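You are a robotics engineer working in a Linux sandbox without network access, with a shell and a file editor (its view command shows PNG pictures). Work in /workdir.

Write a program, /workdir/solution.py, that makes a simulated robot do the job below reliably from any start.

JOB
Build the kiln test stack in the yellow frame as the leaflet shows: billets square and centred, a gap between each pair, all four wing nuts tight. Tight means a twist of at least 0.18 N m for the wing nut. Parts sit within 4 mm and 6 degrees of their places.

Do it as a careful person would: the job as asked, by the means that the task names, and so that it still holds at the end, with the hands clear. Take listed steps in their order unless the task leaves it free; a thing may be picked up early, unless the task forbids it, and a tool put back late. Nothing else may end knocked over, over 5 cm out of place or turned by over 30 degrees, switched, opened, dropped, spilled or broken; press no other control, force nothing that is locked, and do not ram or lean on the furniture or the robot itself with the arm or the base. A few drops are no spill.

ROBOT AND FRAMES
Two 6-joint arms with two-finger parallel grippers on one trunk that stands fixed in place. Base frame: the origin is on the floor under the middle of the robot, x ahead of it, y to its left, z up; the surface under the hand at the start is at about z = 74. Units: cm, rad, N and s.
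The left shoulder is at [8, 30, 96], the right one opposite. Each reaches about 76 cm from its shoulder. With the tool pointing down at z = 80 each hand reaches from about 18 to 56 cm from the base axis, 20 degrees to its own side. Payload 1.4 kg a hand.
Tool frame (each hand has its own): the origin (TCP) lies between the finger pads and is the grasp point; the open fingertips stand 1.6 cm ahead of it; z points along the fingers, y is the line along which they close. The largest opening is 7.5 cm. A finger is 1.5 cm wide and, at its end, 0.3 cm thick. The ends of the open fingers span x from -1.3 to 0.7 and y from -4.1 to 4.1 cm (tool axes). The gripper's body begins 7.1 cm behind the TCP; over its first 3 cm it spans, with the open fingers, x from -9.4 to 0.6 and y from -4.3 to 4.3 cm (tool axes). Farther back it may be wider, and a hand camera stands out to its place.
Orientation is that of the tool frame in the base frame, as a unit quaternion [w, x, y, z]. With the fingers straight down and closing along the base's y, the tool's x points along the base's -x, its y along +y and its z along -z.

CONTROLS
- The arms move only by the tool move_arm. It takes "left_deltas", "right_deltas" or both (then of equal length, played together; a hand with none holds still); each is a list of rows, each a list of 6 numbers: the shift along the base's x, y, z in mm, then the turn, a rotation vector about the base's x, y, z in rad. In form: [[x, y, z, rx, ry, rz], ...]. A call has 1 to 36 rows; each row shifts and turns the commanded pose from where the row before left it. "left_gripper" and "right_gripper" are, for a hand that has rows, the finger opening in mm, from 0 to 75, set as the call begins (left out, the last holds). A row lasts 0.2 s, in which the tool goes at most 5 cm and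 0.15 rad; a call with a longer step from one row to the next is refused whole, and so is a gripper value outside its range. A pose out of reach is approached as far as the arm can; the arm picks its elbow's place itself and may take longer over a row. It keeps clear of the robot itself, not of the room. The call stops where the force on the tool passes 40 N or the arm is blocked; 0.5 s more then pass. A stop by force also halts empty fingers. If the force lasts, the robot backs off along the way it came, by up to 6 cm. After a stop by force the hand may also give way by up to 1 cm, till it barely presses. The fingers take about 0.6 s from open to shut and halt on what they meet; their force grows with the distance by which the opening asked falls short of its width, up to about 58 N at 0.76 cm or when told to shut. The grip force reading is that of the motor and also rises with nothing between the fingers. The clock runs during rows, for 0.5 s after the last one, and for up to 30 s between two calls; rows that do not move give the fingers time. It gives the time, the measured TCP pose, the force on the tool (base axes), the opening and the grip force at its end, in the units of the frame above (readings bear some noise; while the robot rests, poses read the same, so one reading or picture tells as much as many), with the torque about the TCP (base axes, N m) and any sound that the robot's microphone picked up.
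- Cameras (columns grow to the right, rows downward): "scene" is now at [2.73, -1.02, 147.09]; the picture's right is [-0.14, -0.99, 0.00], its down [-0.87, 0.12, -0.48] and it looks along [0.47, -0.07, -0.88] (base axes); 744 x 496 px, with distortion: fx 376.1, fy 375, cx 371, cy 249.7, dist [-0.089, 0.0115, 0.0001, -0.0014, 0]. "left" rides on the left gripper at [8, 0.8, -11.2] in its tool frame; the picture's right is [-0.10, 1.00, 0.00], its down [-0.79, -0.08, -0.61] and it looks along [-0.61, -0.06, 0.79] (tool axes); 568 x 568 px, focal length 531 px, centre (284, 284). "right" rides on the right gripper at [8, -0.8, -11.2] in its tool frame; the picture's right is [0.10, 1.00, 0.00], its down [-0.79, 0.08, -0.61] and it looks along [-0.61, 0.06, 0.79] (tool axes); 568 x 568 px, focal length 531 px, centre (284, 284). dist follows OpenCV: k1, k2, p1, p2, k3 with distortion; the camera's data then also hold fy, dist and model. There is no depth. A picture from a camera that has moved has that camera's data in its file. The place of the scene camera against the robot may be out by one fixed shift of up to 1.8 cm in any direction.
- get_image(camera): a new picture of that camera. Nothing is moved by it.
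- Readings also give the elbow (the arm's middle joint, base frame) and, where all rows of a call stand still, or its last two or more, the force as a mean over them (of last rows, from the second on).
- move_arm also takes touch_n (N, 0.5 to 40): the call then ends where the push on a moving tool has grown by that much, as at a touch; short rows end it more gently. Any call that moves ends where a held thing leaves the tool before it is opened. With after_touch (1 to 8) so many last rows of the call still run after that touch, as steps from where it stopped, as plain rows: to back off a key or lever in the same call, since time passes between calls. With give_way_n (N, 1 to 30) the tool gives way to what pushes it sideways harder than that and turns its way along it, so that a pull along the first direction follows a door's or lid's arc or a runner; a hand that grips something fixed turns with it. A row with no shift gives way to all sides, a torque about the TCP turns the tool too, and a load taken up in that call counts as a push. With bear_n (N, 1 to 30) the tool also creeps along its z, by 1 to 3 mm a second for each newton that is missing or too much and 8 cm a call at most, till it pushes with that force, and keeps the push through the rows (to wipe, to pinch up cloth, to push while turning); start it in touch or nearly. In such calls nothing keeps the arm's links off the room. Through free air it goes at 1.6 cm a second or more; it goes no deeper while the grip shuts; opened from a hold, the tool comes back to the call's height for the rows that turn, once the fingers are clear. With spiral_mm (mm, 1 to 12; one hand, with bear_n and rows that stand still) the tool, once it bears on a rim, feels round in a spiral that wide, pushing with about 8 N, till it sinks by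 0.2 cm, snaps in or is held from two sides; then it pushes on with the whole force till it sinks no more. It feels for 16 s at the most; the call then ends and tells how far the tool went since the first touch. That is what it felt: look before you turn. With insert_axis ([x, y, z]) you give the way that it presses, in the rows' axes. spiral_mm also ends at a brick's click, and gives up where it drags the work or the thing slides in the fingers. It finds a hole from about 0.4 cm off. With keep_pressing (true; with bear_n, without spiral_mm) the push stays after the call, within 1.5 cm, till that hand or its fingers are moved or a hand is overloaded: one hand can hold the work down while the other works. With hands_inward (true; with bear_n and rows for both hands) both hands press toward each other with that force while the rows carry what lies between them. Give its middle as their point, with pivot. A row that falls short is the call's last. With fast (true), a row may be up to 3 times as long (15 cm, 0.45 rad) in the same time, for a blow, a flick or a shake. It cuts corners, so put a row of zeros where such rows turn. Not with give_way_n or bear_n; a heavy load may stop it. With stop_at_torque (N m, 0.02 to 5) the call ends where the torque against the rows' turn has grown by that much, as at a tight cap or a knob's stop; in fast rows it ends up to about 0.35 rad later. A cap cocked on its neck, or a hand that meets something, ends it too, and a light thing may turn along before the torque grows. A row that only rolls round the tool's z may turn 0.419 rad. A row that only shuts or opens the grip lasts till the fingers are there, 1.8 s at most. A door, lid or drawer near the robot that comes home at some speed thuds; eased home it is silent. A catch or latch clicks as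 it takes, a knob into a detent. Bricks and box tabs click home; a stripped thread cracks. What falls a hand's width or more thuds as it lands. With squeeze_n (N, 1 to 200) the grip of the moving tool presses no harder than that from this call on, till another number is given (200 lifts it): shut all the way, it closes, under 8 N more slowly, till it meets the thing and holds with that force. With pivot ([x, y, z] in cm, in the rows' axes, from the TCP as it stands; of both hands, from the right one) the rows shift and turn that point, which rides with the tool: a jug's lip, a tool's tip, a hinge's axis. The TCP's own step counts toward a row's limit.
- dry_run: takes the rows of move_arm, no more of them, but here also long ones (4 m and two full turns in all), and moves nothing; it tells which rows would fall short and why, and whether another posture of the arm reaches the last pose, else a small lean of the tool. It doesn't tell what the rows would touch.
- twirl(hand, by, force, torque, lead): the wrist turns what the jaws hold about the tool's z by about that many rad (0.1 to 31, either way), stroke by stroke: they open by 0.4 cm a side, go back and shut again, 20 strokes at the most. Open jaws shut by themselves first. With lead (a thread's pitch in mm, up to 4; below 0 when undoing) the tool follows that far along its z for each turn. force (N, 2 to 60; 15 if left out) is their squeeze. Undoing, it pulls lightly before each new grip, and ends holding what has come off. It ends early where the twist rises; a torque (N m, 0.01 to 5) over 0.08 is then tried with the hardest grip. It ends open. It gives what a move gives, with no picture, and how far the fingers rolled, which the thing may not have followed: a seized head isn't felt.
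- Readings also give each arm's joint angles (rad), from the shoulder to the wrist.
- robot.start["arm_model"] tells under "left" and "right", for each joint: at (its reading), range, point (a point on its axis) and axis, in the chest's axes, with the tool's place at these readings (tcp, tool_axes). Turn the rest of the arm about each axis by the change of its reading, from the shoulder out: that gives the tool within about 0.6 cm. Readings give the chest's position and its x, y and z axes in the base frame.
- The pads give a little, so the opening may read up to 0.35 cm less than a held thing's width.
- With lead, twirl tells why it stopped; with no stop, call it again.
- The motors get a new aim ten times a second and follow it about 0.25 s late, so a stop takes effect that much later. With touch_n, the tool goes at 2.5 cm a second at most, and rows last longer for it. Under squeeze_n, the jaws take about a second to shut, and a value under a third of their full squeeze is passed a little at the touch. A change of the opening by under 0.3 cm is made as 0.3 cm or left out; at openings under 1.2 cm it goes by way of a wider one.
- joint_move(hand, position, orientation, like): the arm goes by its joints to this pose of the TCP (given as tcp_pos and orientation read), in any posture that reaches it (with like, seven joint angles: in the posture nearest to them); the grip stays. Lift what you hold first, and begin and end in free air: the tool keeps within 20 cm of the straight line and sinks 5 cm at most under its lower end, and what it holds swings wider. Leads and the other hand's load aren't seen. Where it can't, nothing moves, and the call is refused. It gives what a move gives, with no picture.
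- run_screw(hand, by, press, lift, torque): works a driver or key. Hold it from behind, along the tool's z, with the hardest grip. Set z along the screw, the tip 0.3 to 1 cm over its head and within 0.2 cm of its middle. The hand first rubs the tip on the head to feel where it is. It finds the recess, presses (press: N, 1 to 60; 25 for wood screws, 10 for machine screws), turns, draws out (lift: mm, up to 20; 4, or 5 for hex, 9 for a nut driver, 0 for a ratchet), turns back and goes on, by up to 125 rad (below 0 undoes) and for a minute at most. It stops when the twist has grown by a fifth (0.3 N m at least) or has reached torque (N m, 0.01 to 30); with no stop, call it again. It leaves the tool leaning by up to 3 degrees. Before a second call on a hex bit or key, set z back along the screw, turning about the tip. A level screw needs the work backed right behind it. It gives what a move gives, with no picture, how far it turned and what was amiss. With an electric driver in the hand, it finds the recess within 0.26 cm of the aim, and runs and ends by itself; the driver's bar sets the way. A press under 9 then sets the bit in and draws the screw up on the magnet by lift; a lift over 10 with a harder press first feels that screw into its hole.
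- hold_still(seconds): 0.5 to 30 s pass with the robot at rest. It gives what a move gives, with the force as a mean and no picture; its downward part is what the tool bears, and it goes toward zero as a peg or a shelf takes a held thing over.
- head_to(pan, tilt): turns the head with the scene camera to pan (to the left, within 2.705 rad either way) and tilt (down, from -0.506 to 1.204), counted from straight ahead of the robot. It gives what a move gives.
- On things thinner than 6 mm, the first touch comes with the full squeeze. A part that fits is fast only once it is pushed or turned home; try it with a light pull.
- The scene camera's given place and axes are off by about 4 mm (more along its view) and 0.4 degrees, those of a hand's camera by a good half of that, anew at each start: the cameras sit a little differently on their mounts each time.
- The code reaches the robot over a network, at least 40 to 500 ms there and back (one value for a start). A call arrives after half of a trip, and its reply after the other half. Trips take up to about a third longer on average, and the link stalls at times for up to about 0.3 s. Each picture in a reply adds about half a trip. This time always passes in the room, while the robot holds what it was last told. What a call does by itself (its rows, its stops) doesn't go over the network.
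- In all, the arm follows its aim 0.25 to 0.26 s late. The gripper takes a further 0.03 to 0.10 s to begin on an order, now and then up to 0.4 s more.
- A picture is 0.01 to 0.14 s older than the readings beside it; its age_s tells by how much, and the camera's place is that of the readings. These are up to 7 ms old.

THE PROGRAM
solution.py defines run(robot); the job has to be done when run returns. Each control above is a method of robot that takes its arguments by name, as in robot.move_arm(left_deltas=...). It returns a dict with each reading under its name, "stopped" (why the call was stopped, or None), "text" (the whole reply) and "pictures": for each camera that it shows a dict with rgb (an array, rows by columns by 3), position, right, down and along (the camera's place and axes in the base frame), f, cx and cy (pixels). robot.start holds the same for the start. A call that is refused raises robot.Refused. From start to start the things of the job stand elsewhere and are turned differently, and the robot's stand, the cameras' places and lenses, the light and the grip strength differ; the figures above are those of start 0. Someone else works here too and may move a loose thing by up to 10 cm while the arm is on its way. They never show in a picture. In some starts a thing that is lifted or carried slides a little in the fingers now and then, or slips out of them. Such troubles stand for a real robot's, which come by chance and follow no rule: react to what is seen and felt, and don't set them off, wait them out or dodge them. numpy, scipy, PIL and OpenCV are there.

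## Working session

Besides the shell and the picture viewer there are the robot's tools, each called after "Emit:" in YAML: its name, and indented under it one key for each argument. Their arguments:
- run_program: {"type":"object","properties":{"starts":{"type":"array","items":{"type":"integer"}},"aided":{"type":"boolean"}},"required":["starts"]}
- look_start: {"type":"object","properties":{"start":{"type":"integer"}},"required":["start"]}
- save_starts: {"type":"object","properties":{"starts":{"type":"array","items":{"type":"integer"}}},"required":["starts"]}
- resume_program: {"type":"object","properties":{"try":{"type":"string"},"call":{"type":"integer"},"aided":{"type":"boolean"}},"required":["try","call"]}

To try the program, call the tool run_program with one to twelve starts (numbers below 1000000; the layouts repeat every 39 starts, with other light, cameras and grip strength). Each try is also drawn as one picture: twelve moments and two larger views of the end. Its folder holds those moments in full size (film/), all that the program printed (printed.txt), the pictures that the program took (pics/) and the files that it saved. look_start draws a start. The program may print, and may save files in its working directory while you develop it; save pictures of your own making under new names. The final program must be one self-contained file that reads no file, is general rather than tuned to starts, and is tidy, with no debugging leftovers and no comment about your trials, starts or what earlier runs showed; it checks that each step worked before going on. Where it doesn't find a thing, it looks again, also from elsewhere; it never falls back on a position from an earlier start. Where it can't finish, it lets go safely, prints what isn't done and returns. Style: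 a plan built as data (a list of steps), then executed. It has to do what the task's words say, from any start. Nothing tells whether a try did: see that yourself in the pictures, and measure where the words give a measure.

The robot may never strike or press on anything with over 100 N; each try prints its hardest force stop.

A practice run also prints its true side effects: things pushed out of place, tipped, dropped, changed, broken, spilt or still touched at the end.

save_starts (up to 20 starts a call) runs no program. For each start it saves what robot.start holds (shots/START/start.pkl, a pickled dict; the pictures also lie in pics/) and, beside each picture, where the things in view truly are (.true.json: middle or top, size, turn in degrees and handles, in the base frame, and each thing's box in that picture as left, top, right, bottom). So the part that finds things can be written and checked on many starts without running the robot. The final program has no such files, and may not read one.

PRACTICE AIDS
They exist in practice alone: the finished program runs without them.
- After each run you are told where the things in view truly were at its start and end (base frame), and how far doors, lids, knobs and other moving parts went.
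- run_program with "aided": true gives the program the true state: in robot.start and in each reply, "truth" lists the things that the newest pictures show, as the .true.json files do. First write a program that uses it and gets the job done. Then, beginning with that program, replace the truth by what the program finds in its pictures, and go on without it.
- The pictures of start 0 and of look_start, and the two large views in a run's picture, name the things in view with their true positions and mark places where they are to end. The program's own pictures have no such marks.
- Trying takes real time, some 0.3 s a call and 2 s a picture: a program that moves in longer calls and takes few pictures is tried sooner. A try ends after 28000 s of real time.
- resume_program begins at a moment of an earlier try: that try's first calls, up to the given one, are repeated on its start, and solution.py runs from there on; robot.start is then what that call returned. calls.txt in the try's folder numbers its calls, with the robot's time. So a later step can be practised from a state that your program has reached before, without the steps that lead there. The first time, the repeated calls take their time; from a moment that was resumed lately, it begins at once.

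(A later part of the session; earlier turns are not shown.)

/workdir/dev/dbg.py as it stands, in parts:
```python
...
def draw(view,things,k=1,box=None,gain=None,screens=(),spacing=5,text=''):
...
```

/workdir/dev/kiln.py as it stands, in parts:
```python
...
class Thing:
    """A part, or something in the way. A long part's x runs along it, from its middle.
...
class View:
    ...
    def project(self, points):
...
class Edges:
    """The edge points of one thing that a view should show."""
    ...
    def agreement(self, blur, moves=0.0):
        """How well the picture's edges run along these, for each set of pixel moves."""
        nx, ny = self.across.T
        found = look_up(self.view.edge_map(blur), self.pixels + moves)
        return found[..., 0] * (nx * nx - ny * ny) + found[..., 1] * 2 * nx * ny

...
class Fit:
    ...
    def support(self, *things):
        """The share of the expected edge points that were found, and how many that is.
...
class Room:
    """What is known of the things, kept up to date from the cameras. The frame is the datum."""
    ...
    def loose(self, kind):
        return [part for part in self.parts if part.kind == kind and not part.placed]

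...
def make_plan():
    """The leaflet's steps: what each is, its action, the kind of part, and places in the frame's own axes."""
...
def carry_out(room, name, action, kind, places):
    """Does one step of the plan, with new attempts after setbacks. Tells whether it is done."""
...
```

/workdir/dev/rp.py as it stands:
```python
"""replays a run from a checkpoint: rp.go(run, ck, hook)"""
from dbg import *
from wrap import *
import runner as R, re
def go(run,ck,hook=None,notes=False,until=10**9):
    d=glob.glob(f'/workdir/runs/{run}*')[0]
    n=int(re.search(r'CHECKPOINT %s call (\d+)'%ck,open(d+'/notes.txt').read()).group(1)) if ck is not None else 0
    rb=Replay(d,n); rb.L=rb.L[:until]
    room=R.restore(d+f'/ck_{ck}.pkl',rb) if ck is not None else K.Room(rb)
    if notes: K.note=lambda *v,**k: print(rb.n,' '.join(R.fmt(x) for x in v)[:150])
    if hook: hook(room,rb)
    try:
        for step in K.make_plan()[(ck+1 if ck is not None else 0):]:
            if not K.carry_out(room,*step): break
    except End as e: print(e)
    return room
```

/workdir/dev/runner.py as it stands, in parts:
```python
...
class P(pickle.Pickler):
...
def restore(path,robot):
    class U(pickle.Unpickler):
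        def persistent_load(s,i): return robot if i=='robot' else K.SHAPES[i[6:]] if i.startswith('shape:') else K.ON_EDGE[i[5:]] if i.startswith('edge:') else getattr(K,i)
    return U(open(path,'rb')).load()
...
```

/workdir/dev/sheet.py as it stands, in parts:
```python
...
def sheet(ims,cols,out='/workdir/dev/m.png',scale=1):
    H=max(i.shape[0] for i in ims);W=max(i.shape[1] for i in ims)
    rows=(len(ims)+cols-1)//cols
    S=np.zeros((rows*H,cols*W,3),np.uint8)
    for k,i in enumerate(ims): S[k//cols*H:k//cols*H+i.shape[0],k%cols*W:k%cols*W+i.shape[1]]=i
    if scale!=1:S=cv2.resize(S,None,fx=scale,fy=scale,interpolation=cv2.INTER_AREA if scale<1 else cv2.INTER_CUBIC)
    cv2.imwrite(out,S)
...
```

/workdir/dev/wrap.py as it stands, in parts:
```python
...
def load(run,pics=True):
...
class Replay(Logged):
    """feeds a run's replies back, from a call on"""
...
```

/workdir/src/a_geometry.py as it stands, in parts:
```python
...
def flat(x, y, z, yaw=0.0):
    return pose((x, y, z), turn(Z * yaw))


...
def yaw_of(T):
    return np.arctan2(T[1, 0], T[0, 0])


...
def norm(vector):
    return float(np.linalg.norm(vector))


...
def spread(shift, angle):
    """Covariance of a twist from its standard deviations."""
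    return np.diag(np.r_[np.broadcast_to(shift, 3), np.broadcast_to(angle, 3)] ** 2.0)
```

```bash
cd /workdir; cat src/g_scene.py; cat src/b_shapes.py
```

```text
# ---------------------------------------------------------------- the room

COUNTS = {"red": 2, "green": 2, "blue": 2, "sticker": 4, "bar": 2, "nut": 4}


class Room:
    """What is known of the things, kept up to date from the cameras. The frame is the datum."""

    def __init__(self, robot):
        self.robot = robot
        self.arms = [Arm(robot, side) for side in ("left", "right")]
        self.frame = self.leaflet = self.table = None
        self.parts = []
        self.blanks = []        # spots that looked like nuts and were none
        self.last_seen = []     # where the part that was missed last had been
        self.top_billets = None     # the kind and places of the pair that was trued up last
        self.setbacks = 0       # failed attempts at the present step
        self.random = np.random.default_rng(0)
        self.scene_error = np.zeros(6)
        self.head, self.turned = robot.start["head pan, tilt"], 0.0

    def things(self, *but):
        known = [self.frame, self.leaflet, *self.parts]
        return [thing for thing in known if thing and thing not in but]

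    def landmarks(self):
        """What a hand's camera goes by: the frame, and the clamp bars once they hide it."""
        return [self.frame] + [part for part in self.parts if part.kind == "bar" and part.placed]

    def loose(self, kind):
        return [part for part in self.parts if part.kind == kind and not part.placed]

    def placed_at(self, kind, goal):
        near = [part for part in self.parts if part.kind == kind and part.placed and norm(part.T[:3, 3] - goal[:3, 3]) < 2.5]
        return near[0] if near else None

    def missing(self, kind):
        return max(0, COUNTS[kind] - sum(part.kind == kind for part in self.parts))

    def forget(self, part):
        self.parts.remove(part)
        self.last_seen = [part.T[:3, 3]]

    def dismiss(self, nut):
        self.forget(nut)
        self.blanks.append(nut.T[:3, 3])

    def variety(self, count=None):
        """Chance costs that grow with the setbacks, so that a step is tried in other ways."""
        return self.random.uniform(0, 0.8 * self.setbacks, count)

    # ---- moving among the things

    def go(self, arm, goal, opening=None):
        """Takes an arm to a posture by a free way, with the other one parked."""
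        for other in self.arms:
            if other is not arm:
                self.park(other)
        self.travel(arm, goal, opening)

    def travel(self, arm, goal, opening=None):
        widest = max(arm.opening, opening or 0)
        for margin in (1.8, 0.9, 0.4):
            way = route(arm, goal, self.things(arm.held), margin, widest)
            if way:
                return check(arm.glide(way, opening=opening), "the arm was stopped on its way")
        raise Trouble("no free way for the arm")

    def park(self, arm):
        if not arm.is_parked():
            self.travel(arm, PARKED)

    # ---- the scene camera

    def scene(self, turned=0.0):
        """A view from the head with the arms out of the way, its pose put right by the frame."""
        for arm in self.arms:
            self.park(arm)
        if turned != self.turned:
            self.robot.head_to(pan=self.head[0] + turned, tilt=self.head[1])
            self.turned = turned
        view = View(self.robot.get_image(camera="scene")["pictures"]["scene"])
        given = view.T
        view.T = nudged(given, self.scene_error)
        for arm in self.arms:
            arm.hide_in(view)
        view.paint(view.hidden, np.array(list(itertools.product(*np.linspace(*PLATFORM, 9).T[:2], [PLATFORM[1][2]]))))
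        if self.frame:
            frame, free = self.frame, {view: spread(0.3, 0.004)}
        else:
            _, x, y, yaw = candidates(view, "frame", TABLE + 1, (42, 0, 40), 1, np.arange(-0.8, 0.81, 0.1))[0]
            frame = Thing("frame", flat(x, y, TABLE, yaw))
            free = {frame: sliding(frame, 1.5, 1.5, 0.08), view: spread((0, 0, 0.8), 0.007)}
        fit = Fit([view], [frame], free, self.parts, spacing=3).search().refine()
        note("scene", fit.support())
        if fit.support()[0] > 0.5:
            self.frame, self.scene_error = frame, twist_between(given, view.T)
        else:
            view.T = nudged(given, self.scene_error)
        return view

    def in_sight(self, view, part):
        points = carry(part.T, part_spheres(part)[:, :3])
        shown = view.shows(points, 8)
        for thing in self.things(part):
            shown &= ~thing.covers(view.T[:3, 3], points, 0.3)
        return shown.mean() > 0.7

    def survey(self):
        """Finds the parts on the table anew, turning the head where some don't show. Gives the views."""
        views, known = [], [hub_of(nut) for nut in self.loose("nut")]

        def nuts():
            spots = [spot for view in views for spot in TablePlan(view, self.things(), self.table).spots()]
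            return self.nuts_at([(score * (1 + 2 * any(norm(place - old) < 1.5 for old in known)), place) for score, place in spots])

        for turned in (0, 0.45, -0.45):
            view = self.scene(turned)
            if not turned:
                self.parts = [part for part in self.parts if not ((part.fallen or lies_low(part.T)) and self.in_sight(view, part))]
            if self.frame:
                views.append(view)
                self.leaflet = self.leaflet or find_leaflet(view, self.frame)
                self.table = self.table or TablePlan(view, self.things())
                self.search(view, [flat_guesses], self.frame.T[:3, 3] + 10 * X, 70, 0.6)
                if sum(map(self.missing, COUNTS)) == len(nuts()):
                    break
        check(views, "the frame isn't in sight")
        for view in views if self.setbacks else ():
            self.search(view, [fallen_guesses], (self.last_seen + [self.frame.T[:3, 3]])[0], 35, 0.62)
        self.parts += nuts()
        note("survey", [(p.kind, p.T[:2, 3].round(1), round(np.degrees(yaw_of(p.T)))) for p in self.parts if not p.placed], view=view, things=self.parts)
        return views

    def search(self, view, guessers, place, radius, needed):
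        """Adds the missing long parts that a view shows around a place with the needed support, and gives them."""
        before = self.parts
        guesses = [guess for kind in COUNTS if kind != "nut" and self.missing(kind) for guesser in guessers
                   for guess in guesser(view, kind, 7 if radius > 10 else 2, self.things(), (*place[:2], radius))]
        for _, support, part in sorted(guesses, key=lambda guess: -guess[0]):
            on_table = self.table.on_table(carry(part.T, [(-9, 0, 0), (0, 0, 0), (9, 0, 0)]), -1 if support > 0.78 else 2).sum() >= 2
            vague = [nut for nut in self.parts if nut.shape is NUT_ANY_WAY]
            if support > needed and on_table and self.missing(part.kind) and not overlaps(part, self.things(*vague)):
                self.parts = [other for other in self.parts if not (other in vague and overlaps(part, [other]))] + [part]
        return [part for part in self.parts if part not in before]

    def nuts_at(self, spots):
        nuts = []
        spots = [(score * 0.3 ** sum(norm((place - blank)[:2]) < 1.5 for blank in self.blanks), place) for score, place in spots]
        for score, place in sorted(spots, key=lambda spot: -spot[0]):
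            apart = all(thing.distance(place) > 0.6 for thing in self.things() + nuts)
            near = min(norm((place - arm.points[0])[:2]) for arm in self.arms) < 66
            if score > 1.3 * 0.75 ** self.setbacks and apart and near and len(nuts) < self.missing("nut"):
                nuts.append(Thing("nut", flat(*place[:2], TABLE), NUT_ANY_WAY))
        return nuts

    def oversee(self, parts):
        """Measures from the head where parts lie on the stack. Tells whether they all show."""
        view, found = self.scene(), True
        for part in parts:
            before = part.T
            fit = Fit([view], [part], {part: sliding(part, 0.5, 0.3, 0.02)}, self.things(), spacing=2).search().refine()
            note("overseen", part.kind, fit.support(), twist_between(before, part.T), view=view, things=[self.frame, part])
            if fit.support()[0] < 0.5:
                part.T, found = before, False
        return found

    # ---- the hand cameras

    def calibrate(self, arm, count=6):
        """Looks at the frame from the postures that tell most about the arm's errors, till enough views agree."""
        random = np.random.default_rng(1)
        tools = []
        for yaw, pitch, roll, z, dx, dy in random.uniform((-0.6, -0.2, -0.3, 97, -4, -4), (1.9, 0.55, 0.3, 101, 4, 4), (300, 6)):
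            R = turn(-Z * arm.sign * yaw) @ turn(-Y * pitch) @ turn(X * roll) @ DOWN
            eye, sight = R @ arm.mount[:3, 3], R @ SIGHT
            aim = self.frame.T[:3, 3] + (dx, dy, 4)
            tools.append(pose(aim + sight * (z + eye[2] - aim[2]) / sight[2] - eye, R))
        Q, reached = arm.solve(tools)
        Q = Q[reached & (Q[:, 2] > STRAIGHT_ELBOW) & (arm_clearance(arm, Q, self.things()) > 2.9) & (arm.tool(Q)[:, 0, 3] > 20)][:40]
        jacobians = [arm.camera_jacobian(q) for q in Q]
        good = 0
        for _ in range(3 * count):
            gains = [np.linalg.slogdet(J @ arm.doubt @ J.T + spread(0.08, 0.003))[1] for J in jacobians]
            best = int(np.argmax(gains - 0.8 * np.linalg.norm(Q - arm.q, axis=1) - 9 * (np.abs(Q - arm.q).max(1) < 0.1)))
            self.go(arm, Q[best], (4.0, 7.5, 1.5)[good % 3])
            view = arm.look()
            if good < 3:
                arm.find_fingertips(view)
            good += arm.fit(view, [self.frame], {}, self.parts, 0.7, good < 3)
            if arm.surprise > 20:
                arm.reset_calibration()
                good = 0
            if good == count:
                return
        raise Trouble("the %s hand's camera doesn't make out the frame" % arm.side)

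    def look(self, arm):
        """A view from the hand, its pose put right by the frame where that shows."""
        view = arm.look()
        if sum(len(Edges(view, thing, self.things()).points) for thing in self.landmarks()) > 80:
            arm.fit(view, self.landmarks(), {}, self.parts)
        if arm.held:
            arm.held.T = arm.tool() @ arm.grip
        return view

    def find_again(self, arm, part, needed=0.65):
        """Measures a part that rests on a level support. Tells whether it is about where it was."""
        view = self.look(arm)
        if part.kind == "nut":
            doubt = sliding(part, 0.3, 0.3, 0.1) + rocking(part)
        elif part.fallen:
            doubt = tumbling(part, view.T[:3, 3], 0.25)
        else:
            doubt = sliding(part, 0.8, 0.5, 0.04) + spread((0, 0, 0.3), 0.01) * (is_strip(part) and not lies_low(part.T))
        found = arm.fit(view, [part], {part: doubt}, self.things(), needed)
        note("found", part.kind, found, part.T[:3, 3], np.degrees(yaw_of(part.T)), view=view, things=[self.frame, part])
        return found

    def confirm(self, arm, part):
        if not self.find_again(arm, part):
            self.forget(part)
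            raise Trouble("the %s isn't where it was" % part.kind)

    def see_held(self, arm):
        """Measures how the held part sits in the fingers."""
        view, part = self.look(arm), arm.held
        expected, results = part.T, []
        closing = arm.tool()[:3, 1]
        ahead = unit(np.cross(closing, Z))
        axes = np.kron(np.eye(2), np.array([ahead, closing, np.cross(ahead, closing)]).T)
        skew = spinning(part, 0.12) * (part.kind == "nut")
        for along, up, angle, starts, handicap in ((0.18, 0.18, 0.04, 1, 0), (0.25, 0.6, 0.2, 6, 0.03), (2.0, 0.3, 0.1, 6, 0.17)):
            part.T = expected
            prior = axes @ spread((along, 0.06, up), (0.02, angle, 0.015)) @ axes.T + skew
            fit = Fit([view], [part], {part: prior}, self.things(), spacing=6).best(starts, 0.8)
            note("held", part.kind, fit.support(), axes.T @ twist_between(expected, part.T), view=view, things=[self.frame, part])
            results.append((fit.support()[0] - handicap, fit.support()[0], part.T))
            if results[-1][0] > 0.75:
                break
        _, support, seen = max(results, key=lambda result: result[0])
        part.T = seen if support > 0.58 else expected
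        check(support > 0.58, "the %s doesn't show in the fingers" % part.kind)
        arm.hold(part)


# ---------------------------------------------------------------- the things of the job

TABLE = 74.0
PLATE = (10.5, 11.5, 0.6)           # half length, half width, thickness
RAIL = (9.8, 1.1, 2.6)              # half length, half width, top
LABEL = (-10.0, -8.4, 4.5)          # from x, to x, half width
ROD_X, ROD_Y, ROD_RADIUS, ROD_TOP = 8.2, 7.0, 0.4, 16.3
THREAD = 1.8
HOLE_RADIUS = 0.5
BILLET = (20.0, 5.2)
PAINT = 0.8
STRIP = (19.6, 2.2)
HEIGHT = {"red": 3.0, "green": 2.4, "blue": 1.8, "sticker": 1.6, "bar": 1.8, "nut": 2.2}
HUB = (0.86, 0.71, 1.04)            # radius below, radius above, height
BORE = 0.41
WING = [(0.82, 0.27), (1.7, 0.6), (2.0, 1.25), (2.0, 1.9), (1.7, 2.2), (1.22, 2.1), (0.71, 1.04)]
WING_HALF = 0.2
NUT_SPAN = 4.0


class Shape:
    """Boxes (two corners), upright posts (x, y, two heights, two radii), rings (x, y, z,
    radius, side seen from), painted lines on a top face and wings (outlines in x and z)."""

    def __init__(self, boxes=(), posts=(), rings=(), lines=(), wings=()):
        self.boxes = np.array(boxes, float).reshape(-1, 2, 3)
        self.posts, self.rings, self.lines, self.wings = posts, rings, lines, wings
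        bodies = [list(itertools.product(*box.T)) for box in self.boxes]
        bodies += [np.vstack([(x, y, z0) + r0 * circle(12), (x, y, z1) + r1 * circle(12)]) for x, y, z0, z1, r0, r1 in posts]
        bodies += [np.vstack([wing - WING_HALF * Y, wing + WING_HALF * Y]) for wing in wings]
        self.solids = np.array([(np.min(body, 0), np.max(body, 0)) for body in bodies])
        self.hulls = [np.unique(ConvexHull(body).equations.round(5), axis=0) for body in bodies]

    def segments(self, eye):
        for box in self.boxes:
            facing = np.array([eye < box[0], eye > box[1]])
            for axis, i, j in itertools.product(range(3), (0, 1), (0, 1)):
                u, v = (axis + 1) % 3, (axis + 2) % 3
                if facing[i, u] or facing[j, v]:
                    ends = box.copy()
                    ends[:, u], ends[:, v] = box[i, u], box[j, v]
                    yield ends
        for x, y, z0, z1, r0, r1 in self.posts:
            side = unit(np.cross(Z, eye - (x, y, 0)))
            for sign in (-1, 1):
                yield np.array([(x, y, z0) + sign * r0 * side, (x, y, z1) + sign * r1 * side])
        for line in self.lines:
            if eye[2] > line[0][2]:
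                yield np.array(line, float)
        for wing in self.wings:
            middle = np.mean(wing, 0)
            for a, b in zip(wing, wing[1:]):
                outward = np.cross(b - a, Y)
                rim_shows = (outward @ (eye - a)) * (outward @ (a - middle)) > 0
                for y in (-WING_HALF, WING_HALF):
                    if rim_shows or (eye[1] - y) * y > 0:
                        yield np.array([a + y * Y, b + y * Y])

    def outline(self, eye, step):
        """Points on the edges that face the eye, with their directions."""
        points, tangents = [], []
        for a, b in self.segments(eye):
            count = max(2, int(norm(b - a) / step))
            points.append(a + (b - a) * ((np.arange(count) + 0.5) / count)[:, None])
            tangents.append(np.tile(unit(b - a), (count, 1)))
        for x, y, z, radius, side in self.rings:
            if (eye[2] - z) * side >= 0:
                outward = circle(max(8, int(9 * radius / step)))
                points.append((x, y, z) + radius * outward)
                tangents.append(np.cross(Z, outward))
        return np.vstack(points), np.vstack(tangents)


def block(length, width, low, high, x=0.0, y=0.0):
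    return (x - length / 2, y - width / 2, low), (x + length / 2, y + width / 2, high)


def frame_shape():
    x0, x1, half = LABEL
    label = [(x0, -half, PLATE[2]), (x0, half, PLATE[2]), (x1, half, PLATE[2]), (x1, -half, PLATE[2])]
    rods = [(sx * ROD_X, sy * ROD_Y) for sx in (-1, 1) for sy in (-1, 1)]
    return Shape(
        boxes=[block(2 * PLATE[0], 2 * PLATE[1], 0, PLATE[2])]
        + [block(2 * RAIL[0], 2 * RAIL[1], PLATE[2], RAIL[2], y=side * ROD_Y) for side in (-1, 1)],
        posts=[(x, y, low, high, ROD_RADIUS, ROD_RADIUS) for x, y in rods
               for low, high in ((RAIL[2], ROD_TOP - THREAD), (ROD_TOP - THREAD, ROD_TOP - 0.1))],
        rings=[(x, y, ROD_TOP, ROD_RADIUS - 0.1, 1) for x, y in rods],
        lines=list(zip(label, label[1:] + label[:1])))


def billet_shape(height):
    x, y = BILLET[0] / 2 - PAINT, BILLET[1] / 2
    return Shape(boxes=[block(*BILLET, -height / 2, height / 2)],
                 lines=[[(end * x, -y, height / 2), (end * x, y, height / 2)] for end in (-1, 1)])


def strip_shape(height):
    return Shape(boxes=[block(*STRIP, -height / 2, height / 2)],
                 rings=[(end * ROD_X, 0, height / 2, HOLE_RADIUS, 1) for end in (-1, 1)])


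def nut_shape():
    low, high, height = HUB
    return Shape(posts=[(0, 0, 0, height, low, high)],
                 rings=[(0, 0, 0, low, 0), (0, 0, height, high, 0), (0, 0, 0, BORE, -1), (0, 0, height, BORE, 1)],
                 wings=[np.array([(side * r, 0, z) for r, z in WING]) for side in (-1, 1)])


class Fingertips:
    """The outline of both fingers' ends in the tool frame, as a hand camera sees it."""

    hulls = ()
    CORNERS = np.array([(0.57, 0.01, 1.48), (0.65, 0.26, 1.49), (-0.47, 0.01, 1.47),
                        (-1.73, 0.0, 0.05), (0.64, 0.71, -0.95), (-3.94, 0.15, -2.42)])

    def __init__(self, opening):
        self.opening = opening

    def outline(self, eye, step):
        points, tangents = [], []
        for side, (i, j, count) in itertools.product((-1, 1), ((0, 1, 4), (0, 2, 7), (2, 3, 10), (1, 4, 16), (3, 5, 8))):
            a, b = (self.CORNERS[[i, j]] + Y * self.opening / 2) * (1, side, 1)
            points.append(a + (b - a) * ((np.arange(count) + 0.5) / count)[:, None])
            tangents.append(np.tile(unit(b - a), (count, 1)))
        return np.vstack(points), np.vstack(tangents)


SHAPES = {"frame": frame_shape(), "nut": nut_shape(),
          **{kind: billet_shape(HEIGHT[kind]) for kind in ("red", "green", "blue")},
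          **{kind: strip_shape(HEIGHT[kind]) for kind in ("sticker", "bar")}}
ON_EDGE = {kind: Shape(boxes=[shape.boxes[0][:, [0, 2, 1]]]) for kind, shape in SHAPES.items() if kind not in ("frame", "nut")}
NUT_CORNERS = np.vstack([HUB[0] * circle(24), HUB[2] * Z + HUB[1] * circle(24),
                         [(side * r, y, z) for r, z in WING for side in (-1, 1) for y in (-WING_HALF, WING_HALF)]])
FINGER_ENDS = np.array([(x, y, 1.5) for x in (-0.47, 0.63) for y in (-0.27, 0.27)])     # shut, in the tool frame
NUT_ANY_WAY = Shape(boxes=[block(3.6, 3.6, 0, 2.2)])


class Thing:
    """A part, or something in the way. A long part's x runs along it, from its middle.
    A nut's origin is the middle of its underside, and its x runs along the wings."""

    def __init__(self, kind, T, shape=None):
        self.kind, self.T, self.shape = kind, T, shape or SHAPES[kind]
        self.placed = self.fallen = False

    def distance(self, points):
        """Distance of the points from this thing, below 0 inside it."""
        local = carry(inverse(self.T), points)
        nearest = np.inf
        for low, high in self.shape.solids:
            outside = np.abs(local - (low + high) / 2) - (high - low) / 2
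            inside = np.minimum(outside.max(-1), 0)
            nearest = np.minimum(nearest, np.sqrt((np.maximum(outside, 0) ** 2).sum(-1)) + inside)
        return nearest

    def covers(self, eye, points, margin=0.0):
        """Which of the points this thing hides from the eye."""
        into = inverse(self.T)
        start = carry(into, points)
        way = carry(into, eye) - start
        hidden = np.zeros(len(points), bool)
        for planes in self.shape.hulls:
            normals = planes[:, :3].T
            outside = start @ normals + planes[:, 3] + 0.01 - margin * (1 - np.abs(normals[2]))
            rate = way @ normals
            crossing = -outside / np.where(np.abs(rate) < 1e-9, 1e-9, rate)
            enter, leave = np.where(rate <= -1e-9, crossing, 0).max(1), np.where(rate > -1e-9, crossing, 1).min(1)
            hidden |= np.maximum(enter, 0) < leave
        return hidden


def is_strip(part):
    return part.kind in ("sticker", "bar")


def width_of(part):
    return NUT_SPAN if part.kind == "nut" else 2 * part.shape.boxes[0, 1, 1]


def height_of(part):
    return HEIGHT["nut"] if part.kind == "nut" else 2 * part.shape.boxes[0, 1, 2]


def corners_of(part):
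    return NUT_CORNERS if part.kind == "nut" else np.array(list(itertools.product(*part.shape.boxes[0].T)))


def is_on_edge(part):
    return part.shape is ON_EDGE.get(part.kind)


def lies_low(T):
    """Whether a part at this pose is on the table, not on the frame."""
    return T[2, 3] < TABLE + RAIL[2] + 0.4
```

```bash
cd /workdir; cat dev/wrap.py; cat dev/dbg.py | head -50; cat runs/042_start203/printed.txt | tail -30 | cut -c1-200; cat src/e_arm.py
```

```text
"""dev only: logs the calls of a run"""
import pickle,os,re,sys,json,glob,copy,time
import numpy as np, cv2
def strip(r):
    r=dict(r)
    if r.get('pictures'): r['pictures']={c:{k:v for k,v in p.items() if k!='rgb'} for c,p in r['pictures'].items()}
    return r
class Logged:
    def __init__(s,robot):
        s.robot=robot; s.start=robot.start; s.Refused=robot.Refused; s.n=0
        s.number=int(re.search(r'start(\d+)',os.getcwd()).group(1))
        s.f=open('log.pkl','wb'); pickle.dump(robot.start,s.f); s.f.flush()
    def __getattr__(s,name):
        if name.startswith('__'): raise AttributeError(name)
        def call(**k):
            t=time.time(); r=getattr(s.robot,name)(**k); s.n+=1
            pickle.dump((s.n,name,k,strip(r),time.time()-t),s.f); s.f.flush()
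            return r
        return call
def load(run,pics=True):
    if not os.path.isdir(run): run=sorted(glob.glob(f'/workdir/runs/{run}*'))[0]
    f=open(run+'/log.pkl','rb'); start=pickle.load(f); L=[]
    while True:
        try: L.append(pickle.load(f))
        except EOFError: break
    files={}
    for c in('scene','left','right'): files[c]=sorted(glob.glob(run+f'/pics/*_{c}.png'),key=lambda x:int(os.path.basename(x).split('_')[0]))
    for c in files:
        ps=[r['pictures'][c] for n,name,k,r,t in L if c in (r.get('pictures') or {})]
        for p,x in zip(ps[::-1],files[c][::-1]): p['file']=x
    return start,L
def with_rgb(p):
    return {**p,'rgb':cv2.imread(p['file'])[...,::-1].copy()}
class End(Exception): pass
class Replay(Logged):
    """feeds a run's replies back, from a call on"""
    def __init__(s,run,n=0):
        s.start,s.L=load(run); s.n=n; s.Refused=KeyError
    def __getattr__(s,name):
        if name.startswith('__'): raise AttributeError(name)
        def call(**k):
            if s.n>=len(s.L): raise End(f'end of log at {name}')
            n,nm,kk,r,t=s.L[s.n]
            if nm!=name: raise End(f'diverged at {n}: {name} for {nm}')
            s.n+=1; r=dict(r)
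            if r.get('pictures'): r['pictures']={c:with_rgb(p) for c,p in r['pictures'].items()}
            return r
        return call
import pickle,json,glob,sys,time
import kiln as K
from kiln import *
from sheet import sheet
np.set_printoptions(precision=2,suppress=True,linewidth=170)
HH={'red-ended billet':('red',3.0),'green-ended billet':('green',2.4),'blue-ended billet':('blue',1.8),'drilled sticker':('sticker',1.6),'clamp bar':('bar',1.8)}
def truth_things(T):
    out=[]
    for t in T:
        if t['name'] in HH:
            k,h=HH[t['name']]
            if 'billet' in t['name']: out.append(Thing(k,flat(*t['centre'],np.radians(t['yaw']))))
            else: out.append(Thing(k,flat(*t['centre'],np.radians(t['yaw']+90))))
    return out
def shot(s):
    return pickle.load(open(f'/workdir/shots/{s}/start.pkl','rb')),json.load(open(f'/workdir/shots/{s}/pics/000_scene.true.json'))['things']
def draw(view,things,k=1,box=None,gain=None,screens=(),spacing=5,text=''):
    im=view.rgb[...,::-1]
    g=gain or min(3,200/np.percentile(im,95)); im=np.clip(im*g,0,255).astype(np.uint8)
    im=im.copy(); cs,_=cv2.findContours(view.hidden,cv2.RETR_LIST,cv2.CHAIN_APPROX_NONE); cv2.drawContours(im,cs,-1,(255,120,0),1)
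    x0,y0,x1,y1=box or (0,0,im.shape[1],im.shape[0])
    im=cv2.resize(im[y0:y1,x0:x1],None,fx=k,fy=k,interpolation=cv2.INTER_CUBIC)
    for t in things:
        e=Edges(view,t,[*things,*screens],spacing); o,tr=e.measure(1.5)
        for u,oo,tt in zip(e.pixels,o,tr):
            c=(0,255,0) if tt>.3 and abs(oo)<1.2 else (255,0,255)
            p=(u+.5-(x0,y0))*k-.5
            cv2.circle(im,tuple(np.rint(p*8).astype(int)),8 if k>1.4 else 5,c,-1,cv2.LINE_AA,3)
    cv2.putText(im,text,(3,im.shape[0]-6),0,.5,(0,255,255),1)
    return im
def rough_mask(v,h):
    m=v.hidden
    for P in ([(0,325),(100,255),(145,195),(158,205),(130,455),(280,465),(285,530),(410,530),(408,260),(425,220),(490,300),(568,360),(568,568),(0,568)],):
        P=np.array(P)
        if h=='left': P=P*[-1,1]+[567,0]; P=np.vstack([P[:4],[(437,440),(285,450),(285,510),(160,520)],P[8:]])
        cv2.fillPoly(m,[P.astype(np.int32)],1)
class Fake:
    def __init__(s,start): s.start=start
set on a wing nut: the nut isn't where it was
set on a wing nut: the fingers met something
set on a wing nut: the fingers met something
set on a wing nut: the fingers met something
set on a wing nut: the nut isn't where it was
set on a wing nut: the nut slipped out of the fingers
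set on a wing nut: the fingers met something
False
# ---------------------------------------------------------------- the arms

JOINTS = [0, 1, 3, 4, 5, 6]
FRICTION = np.array([4, 11, 7, 5.5, 6.5, 5]) * 1e-3   # how far each moving joint trails its aim
STIFFNESS = np.array([80, 80, 80, 10, 10, 10])         # N m per rad
JERK = 0.0015                                          # how far off its aim a moved joint sticks
JOINT_SETS = np.array(list(itertools.product((0, 1), repeat=6)))[1:]
PARKED = np.array([-1.5, 0.08, 1.75, 1.32, 1.57, 0.0])
TIP = np.array([0.1, 0.0, 1.5])                        # middle of the fingers' ends, tool frame
SIGHT = np.array([-0.42, 0.0, 0.9])                    # where the hand's camera sees past the fingers
STRAIGHT_ELBOW = 0.5                                   # no plan stretches the arm farther
BALL = unit(np.array(list(itertools.product((-1.0, 0.0, 1.0), repeat=3))))

# What calibration finds out about an arm, with the spread expected beforehand.
ERRORS = {"offset": [0.035] * 6, "sag": [0.015] * 4, "play": [0.001],
          "base": [1.0, 1.0, 0.4, 0.01, 0.01, 0.012], "mount": [0.2, 0.15, 0.22, 0.004, 0.004, 0.004]}
ERROR_AT = dict(zip(ERRORS, np.split(np.arange(23), np.cumsum([len(v) for v in ERRORS.values()])[:-1])))
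PLAY = 0.0027


@functools.lru_cache(64)
def hand_spheres(opening):
    """Spheres (x, y, z, radius) that cover the hand, in the tool frame."""
    spheres = []
    finger = ((1.35, -0.35, 0.15), (0.7, -0.9, 0.2), (0.0, -1.5, 0.27), (-1.0, -2.4, 0.38), (-2.0, -3.3, 0.5),
              (-3.2, -5.0, 0.7), (-4.6, -8.7, 0.9), (-6.2, -8.4, 1.15))
    for side, (z, front, radius) in itertools.product((-1, 1), finger):
        back = 0.7 - radius
        for x in np.linspace(front, back, int((back - front) / (0.6 + 1.2 * radius)) + 2):
            spheres.append((x, side * (opening / 2 + radius + 0.03 * (1.5 - z)), z, radius))
    spheres += [(x, y, -7.9, 1.2) for x in np.linspace(-8.5, -0.4, 5) for y in np.linspace(-3.6, 3.6, 5)]
    spheres += [(-4.8, 0, z, 3.2) for z in (-10.5, -13.5, -16.5)] + [(-8.5, 0, -10, 2.0), (-8.5, 0, -16.5, 3.6)]
    spheres += [(x, 0, -11.6, 0.9) for x in np.arange(-1.0, 6.0, 1.2)] + [(7.6, y, -12, 1.9) for y in (-0.5, 0.5)]
    return np.array(spheres)


def hand_outlines(opening, sign):
    """Corner points of the convex pieces of the hand that its own camera sees."""
    pieces = [[(0.65, 0, 1.5), (0.65, 0.27, 1.5), (-0.47, 0, 1.5), (-1.73, 0, 0.05), (0.65, 0.72, -0.95)],
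              [(-1.73, 0, 0.05), (0.65, 0.72, -0.95), (-3.94, 0.15, -2.42), (-7, 0.25, -4), (0.8, 2.3, -5.9),
               (0.9, 2.35, -6.6), (0.7, 2.35, -8), (0.7, 0.4, -8), (-7, 0.3, -8)]]
    outlines = [(np.array(piece) + Y * opening / 2) * (1, side, 1) for piece in pieces for side in (-1, 1)]
    rack = [(x, sign * (opening / 2 - y), z) for x in (-1, 0.8) for y in (-2.3, 3.7) for z in (-6.35, -8)]
    rail = [(x, y, z) for x in (-1, 0.8) for y in (-4.6, 4.6) for z in (-7.35, -9)]
    return outlines + [np.array(rack), np.array(rail)]


class Arm:
    """One arm: its kinematics, what is known of their errors, and its moves."""

    def __init__(self, robot, side):
        self.robot, self.side, self.sign = robot, side, 1 if side == "left" else -1
        start = robot.start
        model = start["arm_model"][side]
        chest = pose(start["chest position"], Rotation.from_matrix(np.array(start["chest axes"]).T).as_matrix())
        self.zero = np.array(model["at"])[JOINTS]
        self.limits = np.array(model["range"])[JOINTS] + (0.05, -0.05)
        self.limits[2, 0] = STRAIGHT_ELBOW - 0.2
        self.points = carry(chest, np.array(model["point"])[JOINTS])
        self.axes = unit(np.array(model["axis"])[JOINTS] @ chest[:3, :3].T)
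        self.home = chest @ pose(model["tcp"], Rotation.from_matrix(np.array(model["tool_axes"]).T).as_matrix())
        self.screws = np.zeros((6, 4, 4))
        for screw, axis, point in zip(self.screws, self.axes, self.points):
            screw[:3, :3], screw[:3, 3] = cross_matrix(axis), np.cross(point, axis)
        self.reset_calibration()
        self.slack, self.play = np.zeros(6), 0.0
        self.held = self.grip = self.span = self.taken_at = None
        self.local = pose()
        self.q = None
        self.read(start)
        self.mount = inverse(self.nominal(self.q)) @ View(start["pictures"][side]).T

    # ---- kinematics

    def links(self, Q):
        angle = (np.asarray(Q) - self.zero)[..., None, None]
        steps = np.eye(4) + np.sin(angle) * self.screws + (1 - np.cos(angle)) * (self.screws @ self.screws)
        for i in range(1, 6):
            steps[..., i, :, :] = steps[..., i - 1, :, :] @ steps[..., i, :, :]
        return steps

    def nominal(self, Q):
        return self.links(Q)[..., 5, :, :] @ self.home

    def skeleton(self, Q):
        """The tool pose, and a point and the axis of each joint."""
        links = self.links(Q)
        points = np.einsum("...ijk,ik->...ij", links[..., :3, :3], self.points) + links[..., :3, 3]
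        return links[..., 5, :, :] @ self.home, points, np.einsum("...ijk,ik->...ij", links[..., :3, :3], self.axes)

    def jacobian(self, Q):
        T, points, axes = self.skeleton(Q)
        return np.concatenate([np.cross(axes, T[..., None, :3, 3] - points), axes], -1).swapaxes(-1, -2)

    def tool(self, Q=None, errors=None):
        """The true tool pose at these motor angles, by the calibration."""
        Q = self.q if Q is None else Q
        errors = self.errors if errors is None else errors
        T, points, axes = self.skeleton(Q)
        weight = T[..., :3, :] @ (-4.4, 0, -11, 1)
        load = (np.cross(weight[..., None, :] - points, -Z) * axes).sum(-1) / 30
        sag = np.r_[0, errors[ERROR_AT["sag"]], 0] * load
        play = np.r_[self.play * (PLAY + errors[ERROR_AT["play"]]), np.zeros(5)]
        about = pose(self.points[0])
        base = nudged(about, errors[ERROR_AT["base"]]) @ inverse(about)
        return self.local @ base @ self.nominal(Q + errors[ERROR_AT["offset"]] + sag - play)

    def camera(self, q=None, errors=None):
        errors = self.errors if errors is None else errors
        return self.tool(q, errors) @ nudged(self.mount, errors[ERROR_AT["mount"]])

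    def solve(self, targets, seed=None):
        """Motor angles for true tool poses, and which of them are within reach."""
        targets = np.asarray(targets)
        wanted = targets.reshape(-1, 4, 4)
        if seed is None:
            wrist = wanted[:, :3, :] @ (-4.4, 0, -17, 1) - self.points[0]
            bearing = np.arctan2(wrist[:, 1], wrist[:, 0])
            heading = np.arctan2(-wanted[:, 0, 1], wanted[:, 1, 1])
            Q = np.tile([0, 0.5, 1.4, 1.1, np.pi / 2, 0], (len(wanted), 1))
            Q[:, 0] = -self.sign * bearing
            Q[:, 5] = np.clip(self.sign * wrapped(heading - bearing), -2, 2)
        else:
            Q = np.broadcast_to(seed, (len(wanted), 6)).copy()
        scale = np.array([1, 1, 1, 20, 20, 20])
        miss, busy = np.zeros(len(Q)), np.arange(len(Q))
        for _ in range(25):
            T = self.tool(Q[busy])
            turns = Rotation.from_matrix(wanted[busy, :3, :3] @ T[:, :3, :3].swapaxes(1, 2)).as_rotvec()
            error = np.c_[wanted[busy, :3, 3] - T[:, :3, 3], turns] * scale
            miss[busy] = np.linalg.norm(error, axis=1)
            going = miss[busy] > 0.002
            busy, error = busy[going], error[going]
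            if not len(busy):
                break
            J = self.jacobian(Q[busy]) * scale[:, None]
            step = np.linalg.solve(J.swapaxes(1, 2) @ J + 0.3 * np.eye(6), J.swapaxes(1, 2) @ error[..., None])[..., 0]
            step /= np.maximum(np.abs(step).max(1, keepdims=True) / 0.4, 1)
            Q[busy] = np.clip(Q[busy] + step, *self.limits.T)
        return Q.reshape(*targets.shape[:-2], 6), (miss < 0.03).reshape(targets.shape[:-2])

    def spheres(self, Q, local, true=True):
        """Middles and radii of spheres given in the tool frame, and of some that cover the forearm."""
        T, points, _ = self.skeleton(Q)
        T = self.tool(Q) if true else T
        hand = local[:, :3] @ T[..., :3, :3].swapaxes(-1, -2) + T[..., None, :3, 3]
        share = np.linspace(0, 1, 6)[:, None]
        forearm = points[..., 2:3, :] * (1 - share) + points[..., 3:4, :] * share
        return np.concatenate([hand, forearm], -2), np.r_[local[:, 3], np.full(6, 4.5)]

    # ---- calibration

    def reset_calibration(self):
        self.errors, self.surprise = np.zeros(23), 0.0
        self.doubt = np.diag(np.concatenate(list(ERRORS.values())) ** 2)

    def camera_jacobian(self, q=None):
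        here = self.camera(q)
        return np.array([twist_between(here, self.camera(q, self.errors + 1e-4 * d)) for d in np.eye(23)]).T / 1e-4

    def learn(self, jacobian, prior, twist, covariance):
        """Kalman update from a fit that turned a prior into this twist and covariance."""
        gain = self.doubt @ jacobian.T @ np.linalg.inv(prior)
        self.errors = self.errors + gain @ twist
        self.doubt = self.doubt - gain @ (prior - covariance) @ gain.T

    def look(self):
        view = View(self.robot.get_image(camera=self.side)["pictures"][self.side])
        self.local = pose()
        view.T = self.camera()
        self.mask(view)
        return view

    def fit(self, view, things, free, screens, needed=0.65, thorough=False):
        """Fits the camera and the free things to a view, and learns from it if it fits well."""
        before = [(node, node.T) for node in (view, *free)]
        jacobian = self.camera_jacobian()
        prior = jacobian @ self.doubt @ jacobian.T + spread(0.04, 0.0012)
        fit = Fit([view], things, {view: prior, **free}, screens).best(*(14, 0.9) if thorough else (3, 0.8), *free)
        support, points = fit.support(*free)
        twist = twist_between(before[0][1], view.T)
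        surprise = twist @ np.linalg.solve(prior, twist)
        note("fit", self.side, [t.kind for t in things], support, points, surprise, twist)
        if support < needed or points < 25 or surprise > 80:
            for node, T in before:
                node.T = T
            return False
        self.local, self.surprise = pose(), surprise
        self.learn(jacobian, prior * max(1, surprise / 15), twist, fit.covariance[:6, :6])
        self.local = view.T @ inverse(self.camera())
        return True

    def mask(self, view, margin=3):
        view.hidden[:] = 0
        for corners in hand_outlines(self.opening, self.sign):
            view.paint(view.hidden, carry(self.tool(), corners))
        view.hidden = cv2.dilate(view.hidden, np.ones((2 * margin + 1,) * 2, np.uint8))
        view.edge_maps.clear()

    def hide_in(self, view):
        """Marks what this arm hides from the scene camera."""
        middles, radii = self.spheres(self.q, hand_spheres(self.opening))
        points = self.skeleton(self.q)[1]
        links = [(a + (b - a) * share, 4.2) for a, b in zip(points, points[1:5]) for share in np.linspace(0, 1, 9)]
        for middle, radius in [*zip(middles[:-6], radii + 0.5), *links]:
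            view.paint(view.hidden, middle + radius * BALL)

    def find_fingertips(self, view):
        """Learns how the camera sits on the hand from where it shows the fingertips."""
        at = ERROR_AT["mount"]
        view.hidden[:] = 0
        view.edge_maps.clear()
        view.T = before = nudged(self.mount, self.errors[at])
        prior = self.doubt[np.ix_(at, at)] + spread(0.03, 0.001)
        fit = Fit([view], [Thing("fingers", pose(), Fingertips(self.opening))], {view: prior}).search(3).refine()
        found = fit.support()[0] > 0.8
        if found:
            self.learn(np.eye(23)[at], prior, twist_between(before, view.T), fit.covariance)
        view.T = self.camera()
        self.mask(view)
        return found

    # ---- moving

    def read(self, reply):
        """Takes the joint angles from a reply, sharpened by its finer tool position."""
        w, x, y, z = reply[self.side + "_orientation"]
        tool = pose(reply[self.side + "_tcp_pos"], Rotation.from_quat([x, y, z, w]).as_matrix())
        q = np.array(reply[self.side + "_joint angles"])[JOINTS]
        scale = np.array([1 / 0.008] * 3 + [1 / 0.0007] * 3)
        rows = np.vstack([self.jacobian(q) * scale[:, None], np.eye(6) / 0.0005])
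        q = q + np.linalg.lstsq(rows, np.r_[twist_between(self.nominal(q), tool) * scale, np.zeros(6)], rcond=None)[0]
        if self.q is not None:
            self.play = float(np.clip(self.play + (q[0] - self.q[0]) / PLAY, -1, 1))
        self.q, self.reply = q, reply
        self.opening = reply[self.side + "_width"]
        self.force, self.torque = np.array(reply[self.side + "_force"]), np.array(reply[self.side + "_ft_torque"])
        if self.held:
            self.held.T = self.tool() @ self.grip

    def send(self, aims, opening=None, **options):
        """Plays motor aims as rows of the commanded tool pose. Tells whether all of them ran."""
        poses = self.nominal(np.vstack([self.q + self.slack, aims]))
        rows = []
        for a, b in zip(poses, poses[1:]):
            twist = twist_between(a, b)
            parts = int(max(norm(twist[:3]) / 4.8, norm(twist[3:]) / 0.145)) + 1
            rows += [(twist * (10, 10, 10, 1, 1, 1) / parts).tolist()] * parts
        if opening is not None:
            options[self.side + "_gripper"] = float(np.clip(10 * opening, 0, 75))
        for i in range(0, len(rows), 36):
            reply = self.robot.move_arm(**{self.side + "_deltas": rows[i:i + 36]}, **options)
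            self.read(reply)
            if self.held:
                check(self.opening > self.span - 0.7, "the %s slipped out of the fingers" % self.held.kind)
            if reply["stopped"] or "out of reach" in reply["text"]:
                return False
        return True

    def follow(self, path, touching=False, wait=0, **options):
        """Follows motor angles, each joint's aim leading by what friction holds it back.

        In touch with something, the lead that the push takes is kept in mind too."""
        path = np.atleast_2d(path)
        start, slack, aims = self.q, self.slack, []
        way, since = np.zeros(6), start.copy()
        for q in path:
            moving = np.abs(q - since) > 0.0008
            way = np.where(moving, np.sign(q - since), way)
            if not aims and len(path) > 1:
                first = np.sign(path[:4][-1] - start) * (np.abs(path[:4][-1] - start) > 0.002)
                aims.append(start + np.where(first != 0, 0.8 * first * FRICTION, slack))
            since = np.where(moving, q, since)
            aims.append(q + np.where(way != 0, way * FRICTION, slack))
        done = self.send([start + slack] * wait + aims, **options)
        lead = aims[-1] - self.q
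        if not done:
            line = np.vstack([np.linspace(a, b, 10) for a, b in zip([start + slack] + aims, aims)]) - self.q
            self.slack = line[np.linalg.norm(line, axis=1).argmin()] * ("row's line" in self.reply["text"])
        elif touching:
            self.slack = lead
        else:
            followed = (way != 0) & (np.abs(self.q - start) > 0.0015)
            lead = np.clip(lead, -1.4 * FRICTION, 1.4 * FRICTION)
            self.slack = np.where(followed, (lead + way * FRICTION) / 2, np.clip(lead, -FRICTION, FRICTION))
        return done

    def glide(self, corners, speed=4.0, **options):
        """Goes through motor angles in straight joint moves, easing out and in."""
        corners = np.vstack([self.q, corners])
        self.local = pose()
        path = []
        for a, b in zip(corners, corners[1:]):
            T = self.nominal(a + (b - a) * np.linspace(0, 1, 5)[:, None])
            twists = np.array([twist_between(u, v) for u, v in zip(T, T[1:])])
            length = max(np.linalg.norm(twists[:, :3], axis=1).sum(), 30 * np.linalg.norm(twists[:, 3:], axis=1).sum())
            path.append(a + (b - a) * eased(length, speed)[:, None])
        return self.follow(np.vstack(path), **options)

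    def line(self, target, speed=1.5, **options):
        """Moves the tool straight to a true pose, as far as that is within reach."""
        here = self.tool()
        twist = twist_between(here, target)
        shares = eased(max(norm(twist[:3]), 25 * norm(twist[3:])), speed)
        path, reached = self.solve([nudged(here, twist * share) for share in shares], self.q)
        path = path[np.logical_and.accumulate(reached)]
        return bool(len(path)) and self.follow(path, **options) and bool(reached.all())

    def settle(self, target, within=0.08, points=(TIP,), depth=1.0, tries=6):
        """Creeps till some points of the tool are where the target pose has them.

        The joints move in small jerks, so only those that are worth it are moved."""
        weights = np.array([1, 1, depth])
        for attempt in range(tries + 1):
            here, J = self.tool(), self.jacobian(self.q)
            offsets = (carry(target, points) - carry(here, points)) * weights
            tilt = twist_between(here, target)[3:]
            miss = max(np.linalg.norm(offsets, axis=1).max(), 3 * norm(tilt))
            if miss < within or attempt == tries:
                break
            levers = carry(here, points) - here[:3, 3]
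            rows = np.vstack([((J[:3].T + np.cross(J[3:].T, lever)) * weights).T for lever in levers] + [3 * J[3:]])
            error = np.r_[offsets.ravel(), 3 * tilt]
            steps = [np.linalg.lstsq(np.vstack([rows * chosen, np.eye(6)]), np.r_[error, np.zeros(6)], rcond=None)[0] for chosen in JOINT_SETS]
            costs = [norm(error - rows @ step) ** 2 + norm(rows * chosen * JERK) ** 2 for step, chosen in zip(steps, JOINT_SETS)]
            self.follow(self.q + steps[int(np.argmin(costs))])
        note("settle", attempt, miss)
        return miss

    def set_fingers(self, opening, squeeze=200):
        self.send([self.q + self.slack], opening, squeeze_n=squeeze)

    def relax(self):
        """Stops pushing on what the hand touches."""
        self.send([self.q])
        self.slack = np.zeros(6)

    def feel_in(self, way):
        """Bears on a rim and feels round till the held thing sinks along the way."""
        way = self.nominal(self.q)[:3, :3] @ self.tool()[:3, :3].T @ way
        self.send([self.q + self.slack] * 2, bear_n=8, spiral_mm=3, insert_axis=way.tolist())
        self.slack = -self.jacobian(self.q).T @ np.r_[self.force / 100, self.torque] / STIFFNESS

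    def is_parked(self):
        return np.abs(self.q - PARKED).max() < 0.1

    def hold(self, thing):
        self.held, self.grip, self.span = thing, inverse(self.tool()) @ thing.T, self.opening


def eased(length, speed):
    """Shares of a way, row by row, that start and end slowly."""
    count = int(1.5 * length / speed) + (3 if length > 0.5 else 1)
    share = np.arange(1, count + 1) / count
    return share * share * (3 - 2 * share)
```

```bash
cd /workdir; cp solution.py dev/t_pinch.py; cat > dev/n12.py <<'E'
from rp import *
import os
d='/workdir/runs/042_start203'
rb=Replay(d,0); rb.L=rb.L[:47]
room=K.Room(rb); plan=K.make_plan(); K.carry_out(room,*plan[0])
far=max(room.loose('nut'),key=lambda nut:min(norm((nut.T[:3,3]-a.points[0])[:2]) for a in room.arms))
for nut in room.loose('nut'):
    if nut is not far: nut.placed=True
s0=K.spot_nut; D=[]
def sp(view,place,radius,others,level=74.):
    r=s0(view,place,radius,others,level); D.append((rb.n,view,place,radius,others)); print(rb.n,place,radius,r and r.T[:3,3]); return r
K.spot_nut=sp
try: K.carry_out(room,*plan[22])
except End as e: print(e)
for x in D: x[1].edge_maps.clear()
R.P(open('/tmp/n12.pkl','wb')).dump(D)
E
cd dev; time python3 n12.py; grep -h -i "nut" ../shots/8/pics/000_scene.true.json | head -3 | cut -c1-300; python3 - <<'E'
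import json
for t in json.load(open('/workdir/shots/8/pics/000_scene.true.json'))['things']:
    if 'nut' in t['name']: print(t)
E
```

```text
31 [ 55.28 -63.92  75.  ] 2.5 [ 57.26 -65.85  74.  ]
31 [ 55.28 -63.92  75.  ] 6 None
set on a wing nut: the nut isn't where it was
40 [ 55.31 -63.94  75.  ] 2.5 None
40 [ 55.31 -63.94  75.  ] 6 None
42 [ 55.31 -63.94  75.  ] 2.5 None
42 [ 55.31 -63.94  75.  ] 6 None
44 [ 55.31 -63.94  75.  ] 2.5 None
44 [ 55.31 -63.94  75.  ] 6 None
46 [ 34.34 -65.61  75.  ] 2.5 [ 33.6  -67.38  74.86]
46 [ 34.34 -65.61  75.  ] 6 None
end of log at get_image
{"time_s": 0.0, "things": [{"name": "red-ended billet", "centre": [39.5, -2.7, 75.5], "size": [20.0, 5.2, 3.0], "yaw": -5.0, "tilt": 0, "foot_top_z": [74.0, 77.0], "box": [319, 231, 350, 318]}, {"name": "red-ended billet", "centre": [37.3, -45.9, 75.5], "size": [20.0, 5.2, 3.0], "yaw": 179.0, "tilt"
{'name': 'wing nut', 'centre': [37.1, 25.2, 75.1], 'size': [4.0, 1.7, 2.2], 'yaw': -37.0, 'tilt': 0, 'foot_top_z': [74.0, 76.2], 'box': [202, 296, 216, 314]}
{'name': 'wing nut', 'centre': [51.5, 15.2, 75.1], 'size': [4.0, 1.7, 2.2], 'yaw': 5.0, 'tilt': 0, 'foot_top_z': [74.0, 76.2], 'box': [249, 235, 258, 250]}
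{'name': 'wing nut', 'centre': [34.1, -66.1, 74.8], 'size': [4.0, 1.7, 2.2], 'yaw': 90.0, 'tilt': 90, 'foot_top_z': [74.0, 75.7], 'box': [582, 240, 597, 251]}
real	0m33.265s
user	0m49.556s
sys	0m0.898s
```

```bash
cd /workdir/dev; cat > n13.py <<'E'
from rp import *
D=R.restore('/tmp/n12.pkl',None)
ims=[]
for n,view,place,radius,others in D[:8:2]:
    print(n,'cam',view.T[:3,3],'along',view.T[:3,2])
    best=[]
    for yaw in np.arange(0,np.pi,np.pi/12):
        nut=Thing('nut',flat(54.9,-64.1,74,yaw))
        f=Fit([view],[nut],{nut:spread((1.5,1.5,1.0),(0,0,.2))},others,spacing=3).best(4,.9)
        best.append((f.support()[0],f.support()[1],nut))
    s,c,nut=max(best,key=lambda b:b[0]*b[1])
    e=Edges(view,nut,others,3)
    print(s,c,nut.T[:3,3],np.degrees(yaw_of(nut.T)),e.agreement(1).sum()/max(len(e.points),110),len(e.points))
    u=view.project(nut.T[:3,3]+Z).astype(int)
    ims.append(draw(view,[nut],3,(u[0]-55,u[1]-55,u[0]+55,u[1]+55),spacing=3))
sheet(ims,4)
E
python3 n13.py
```

```text
31 cam [ 40.63 -53.56  85.51] along [ 0.81 -0.5  -0.3 ]
0.875 175 [ 55.8  -64.78  74.98] -34.251142191499916 0.5259043880581887 200
40 cam [ 37.1  -65.74  85.7 ] along [ 0.94  0.14 -0.3 ]
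0.935 187 [ 55.91 -64.54  75.  ] -33.863028592103376 0.5376239662087027 200
42 cam [ 50.41 -46.49  85.41] along [ 0.3  -0.9  -0.32]
0.8274111675126904 163 [ 55.74 -64.8   75.02] 145.0538069195137 0.4838631126483046 197
44 cam [ 40.3  -53.45  85.06] along [ 0.81 -0.49 -0.31]
0.8606965174129353 173 [ 55.86 -64.75  75.07] 145.8006081173754 0.48891428088392225 201
```

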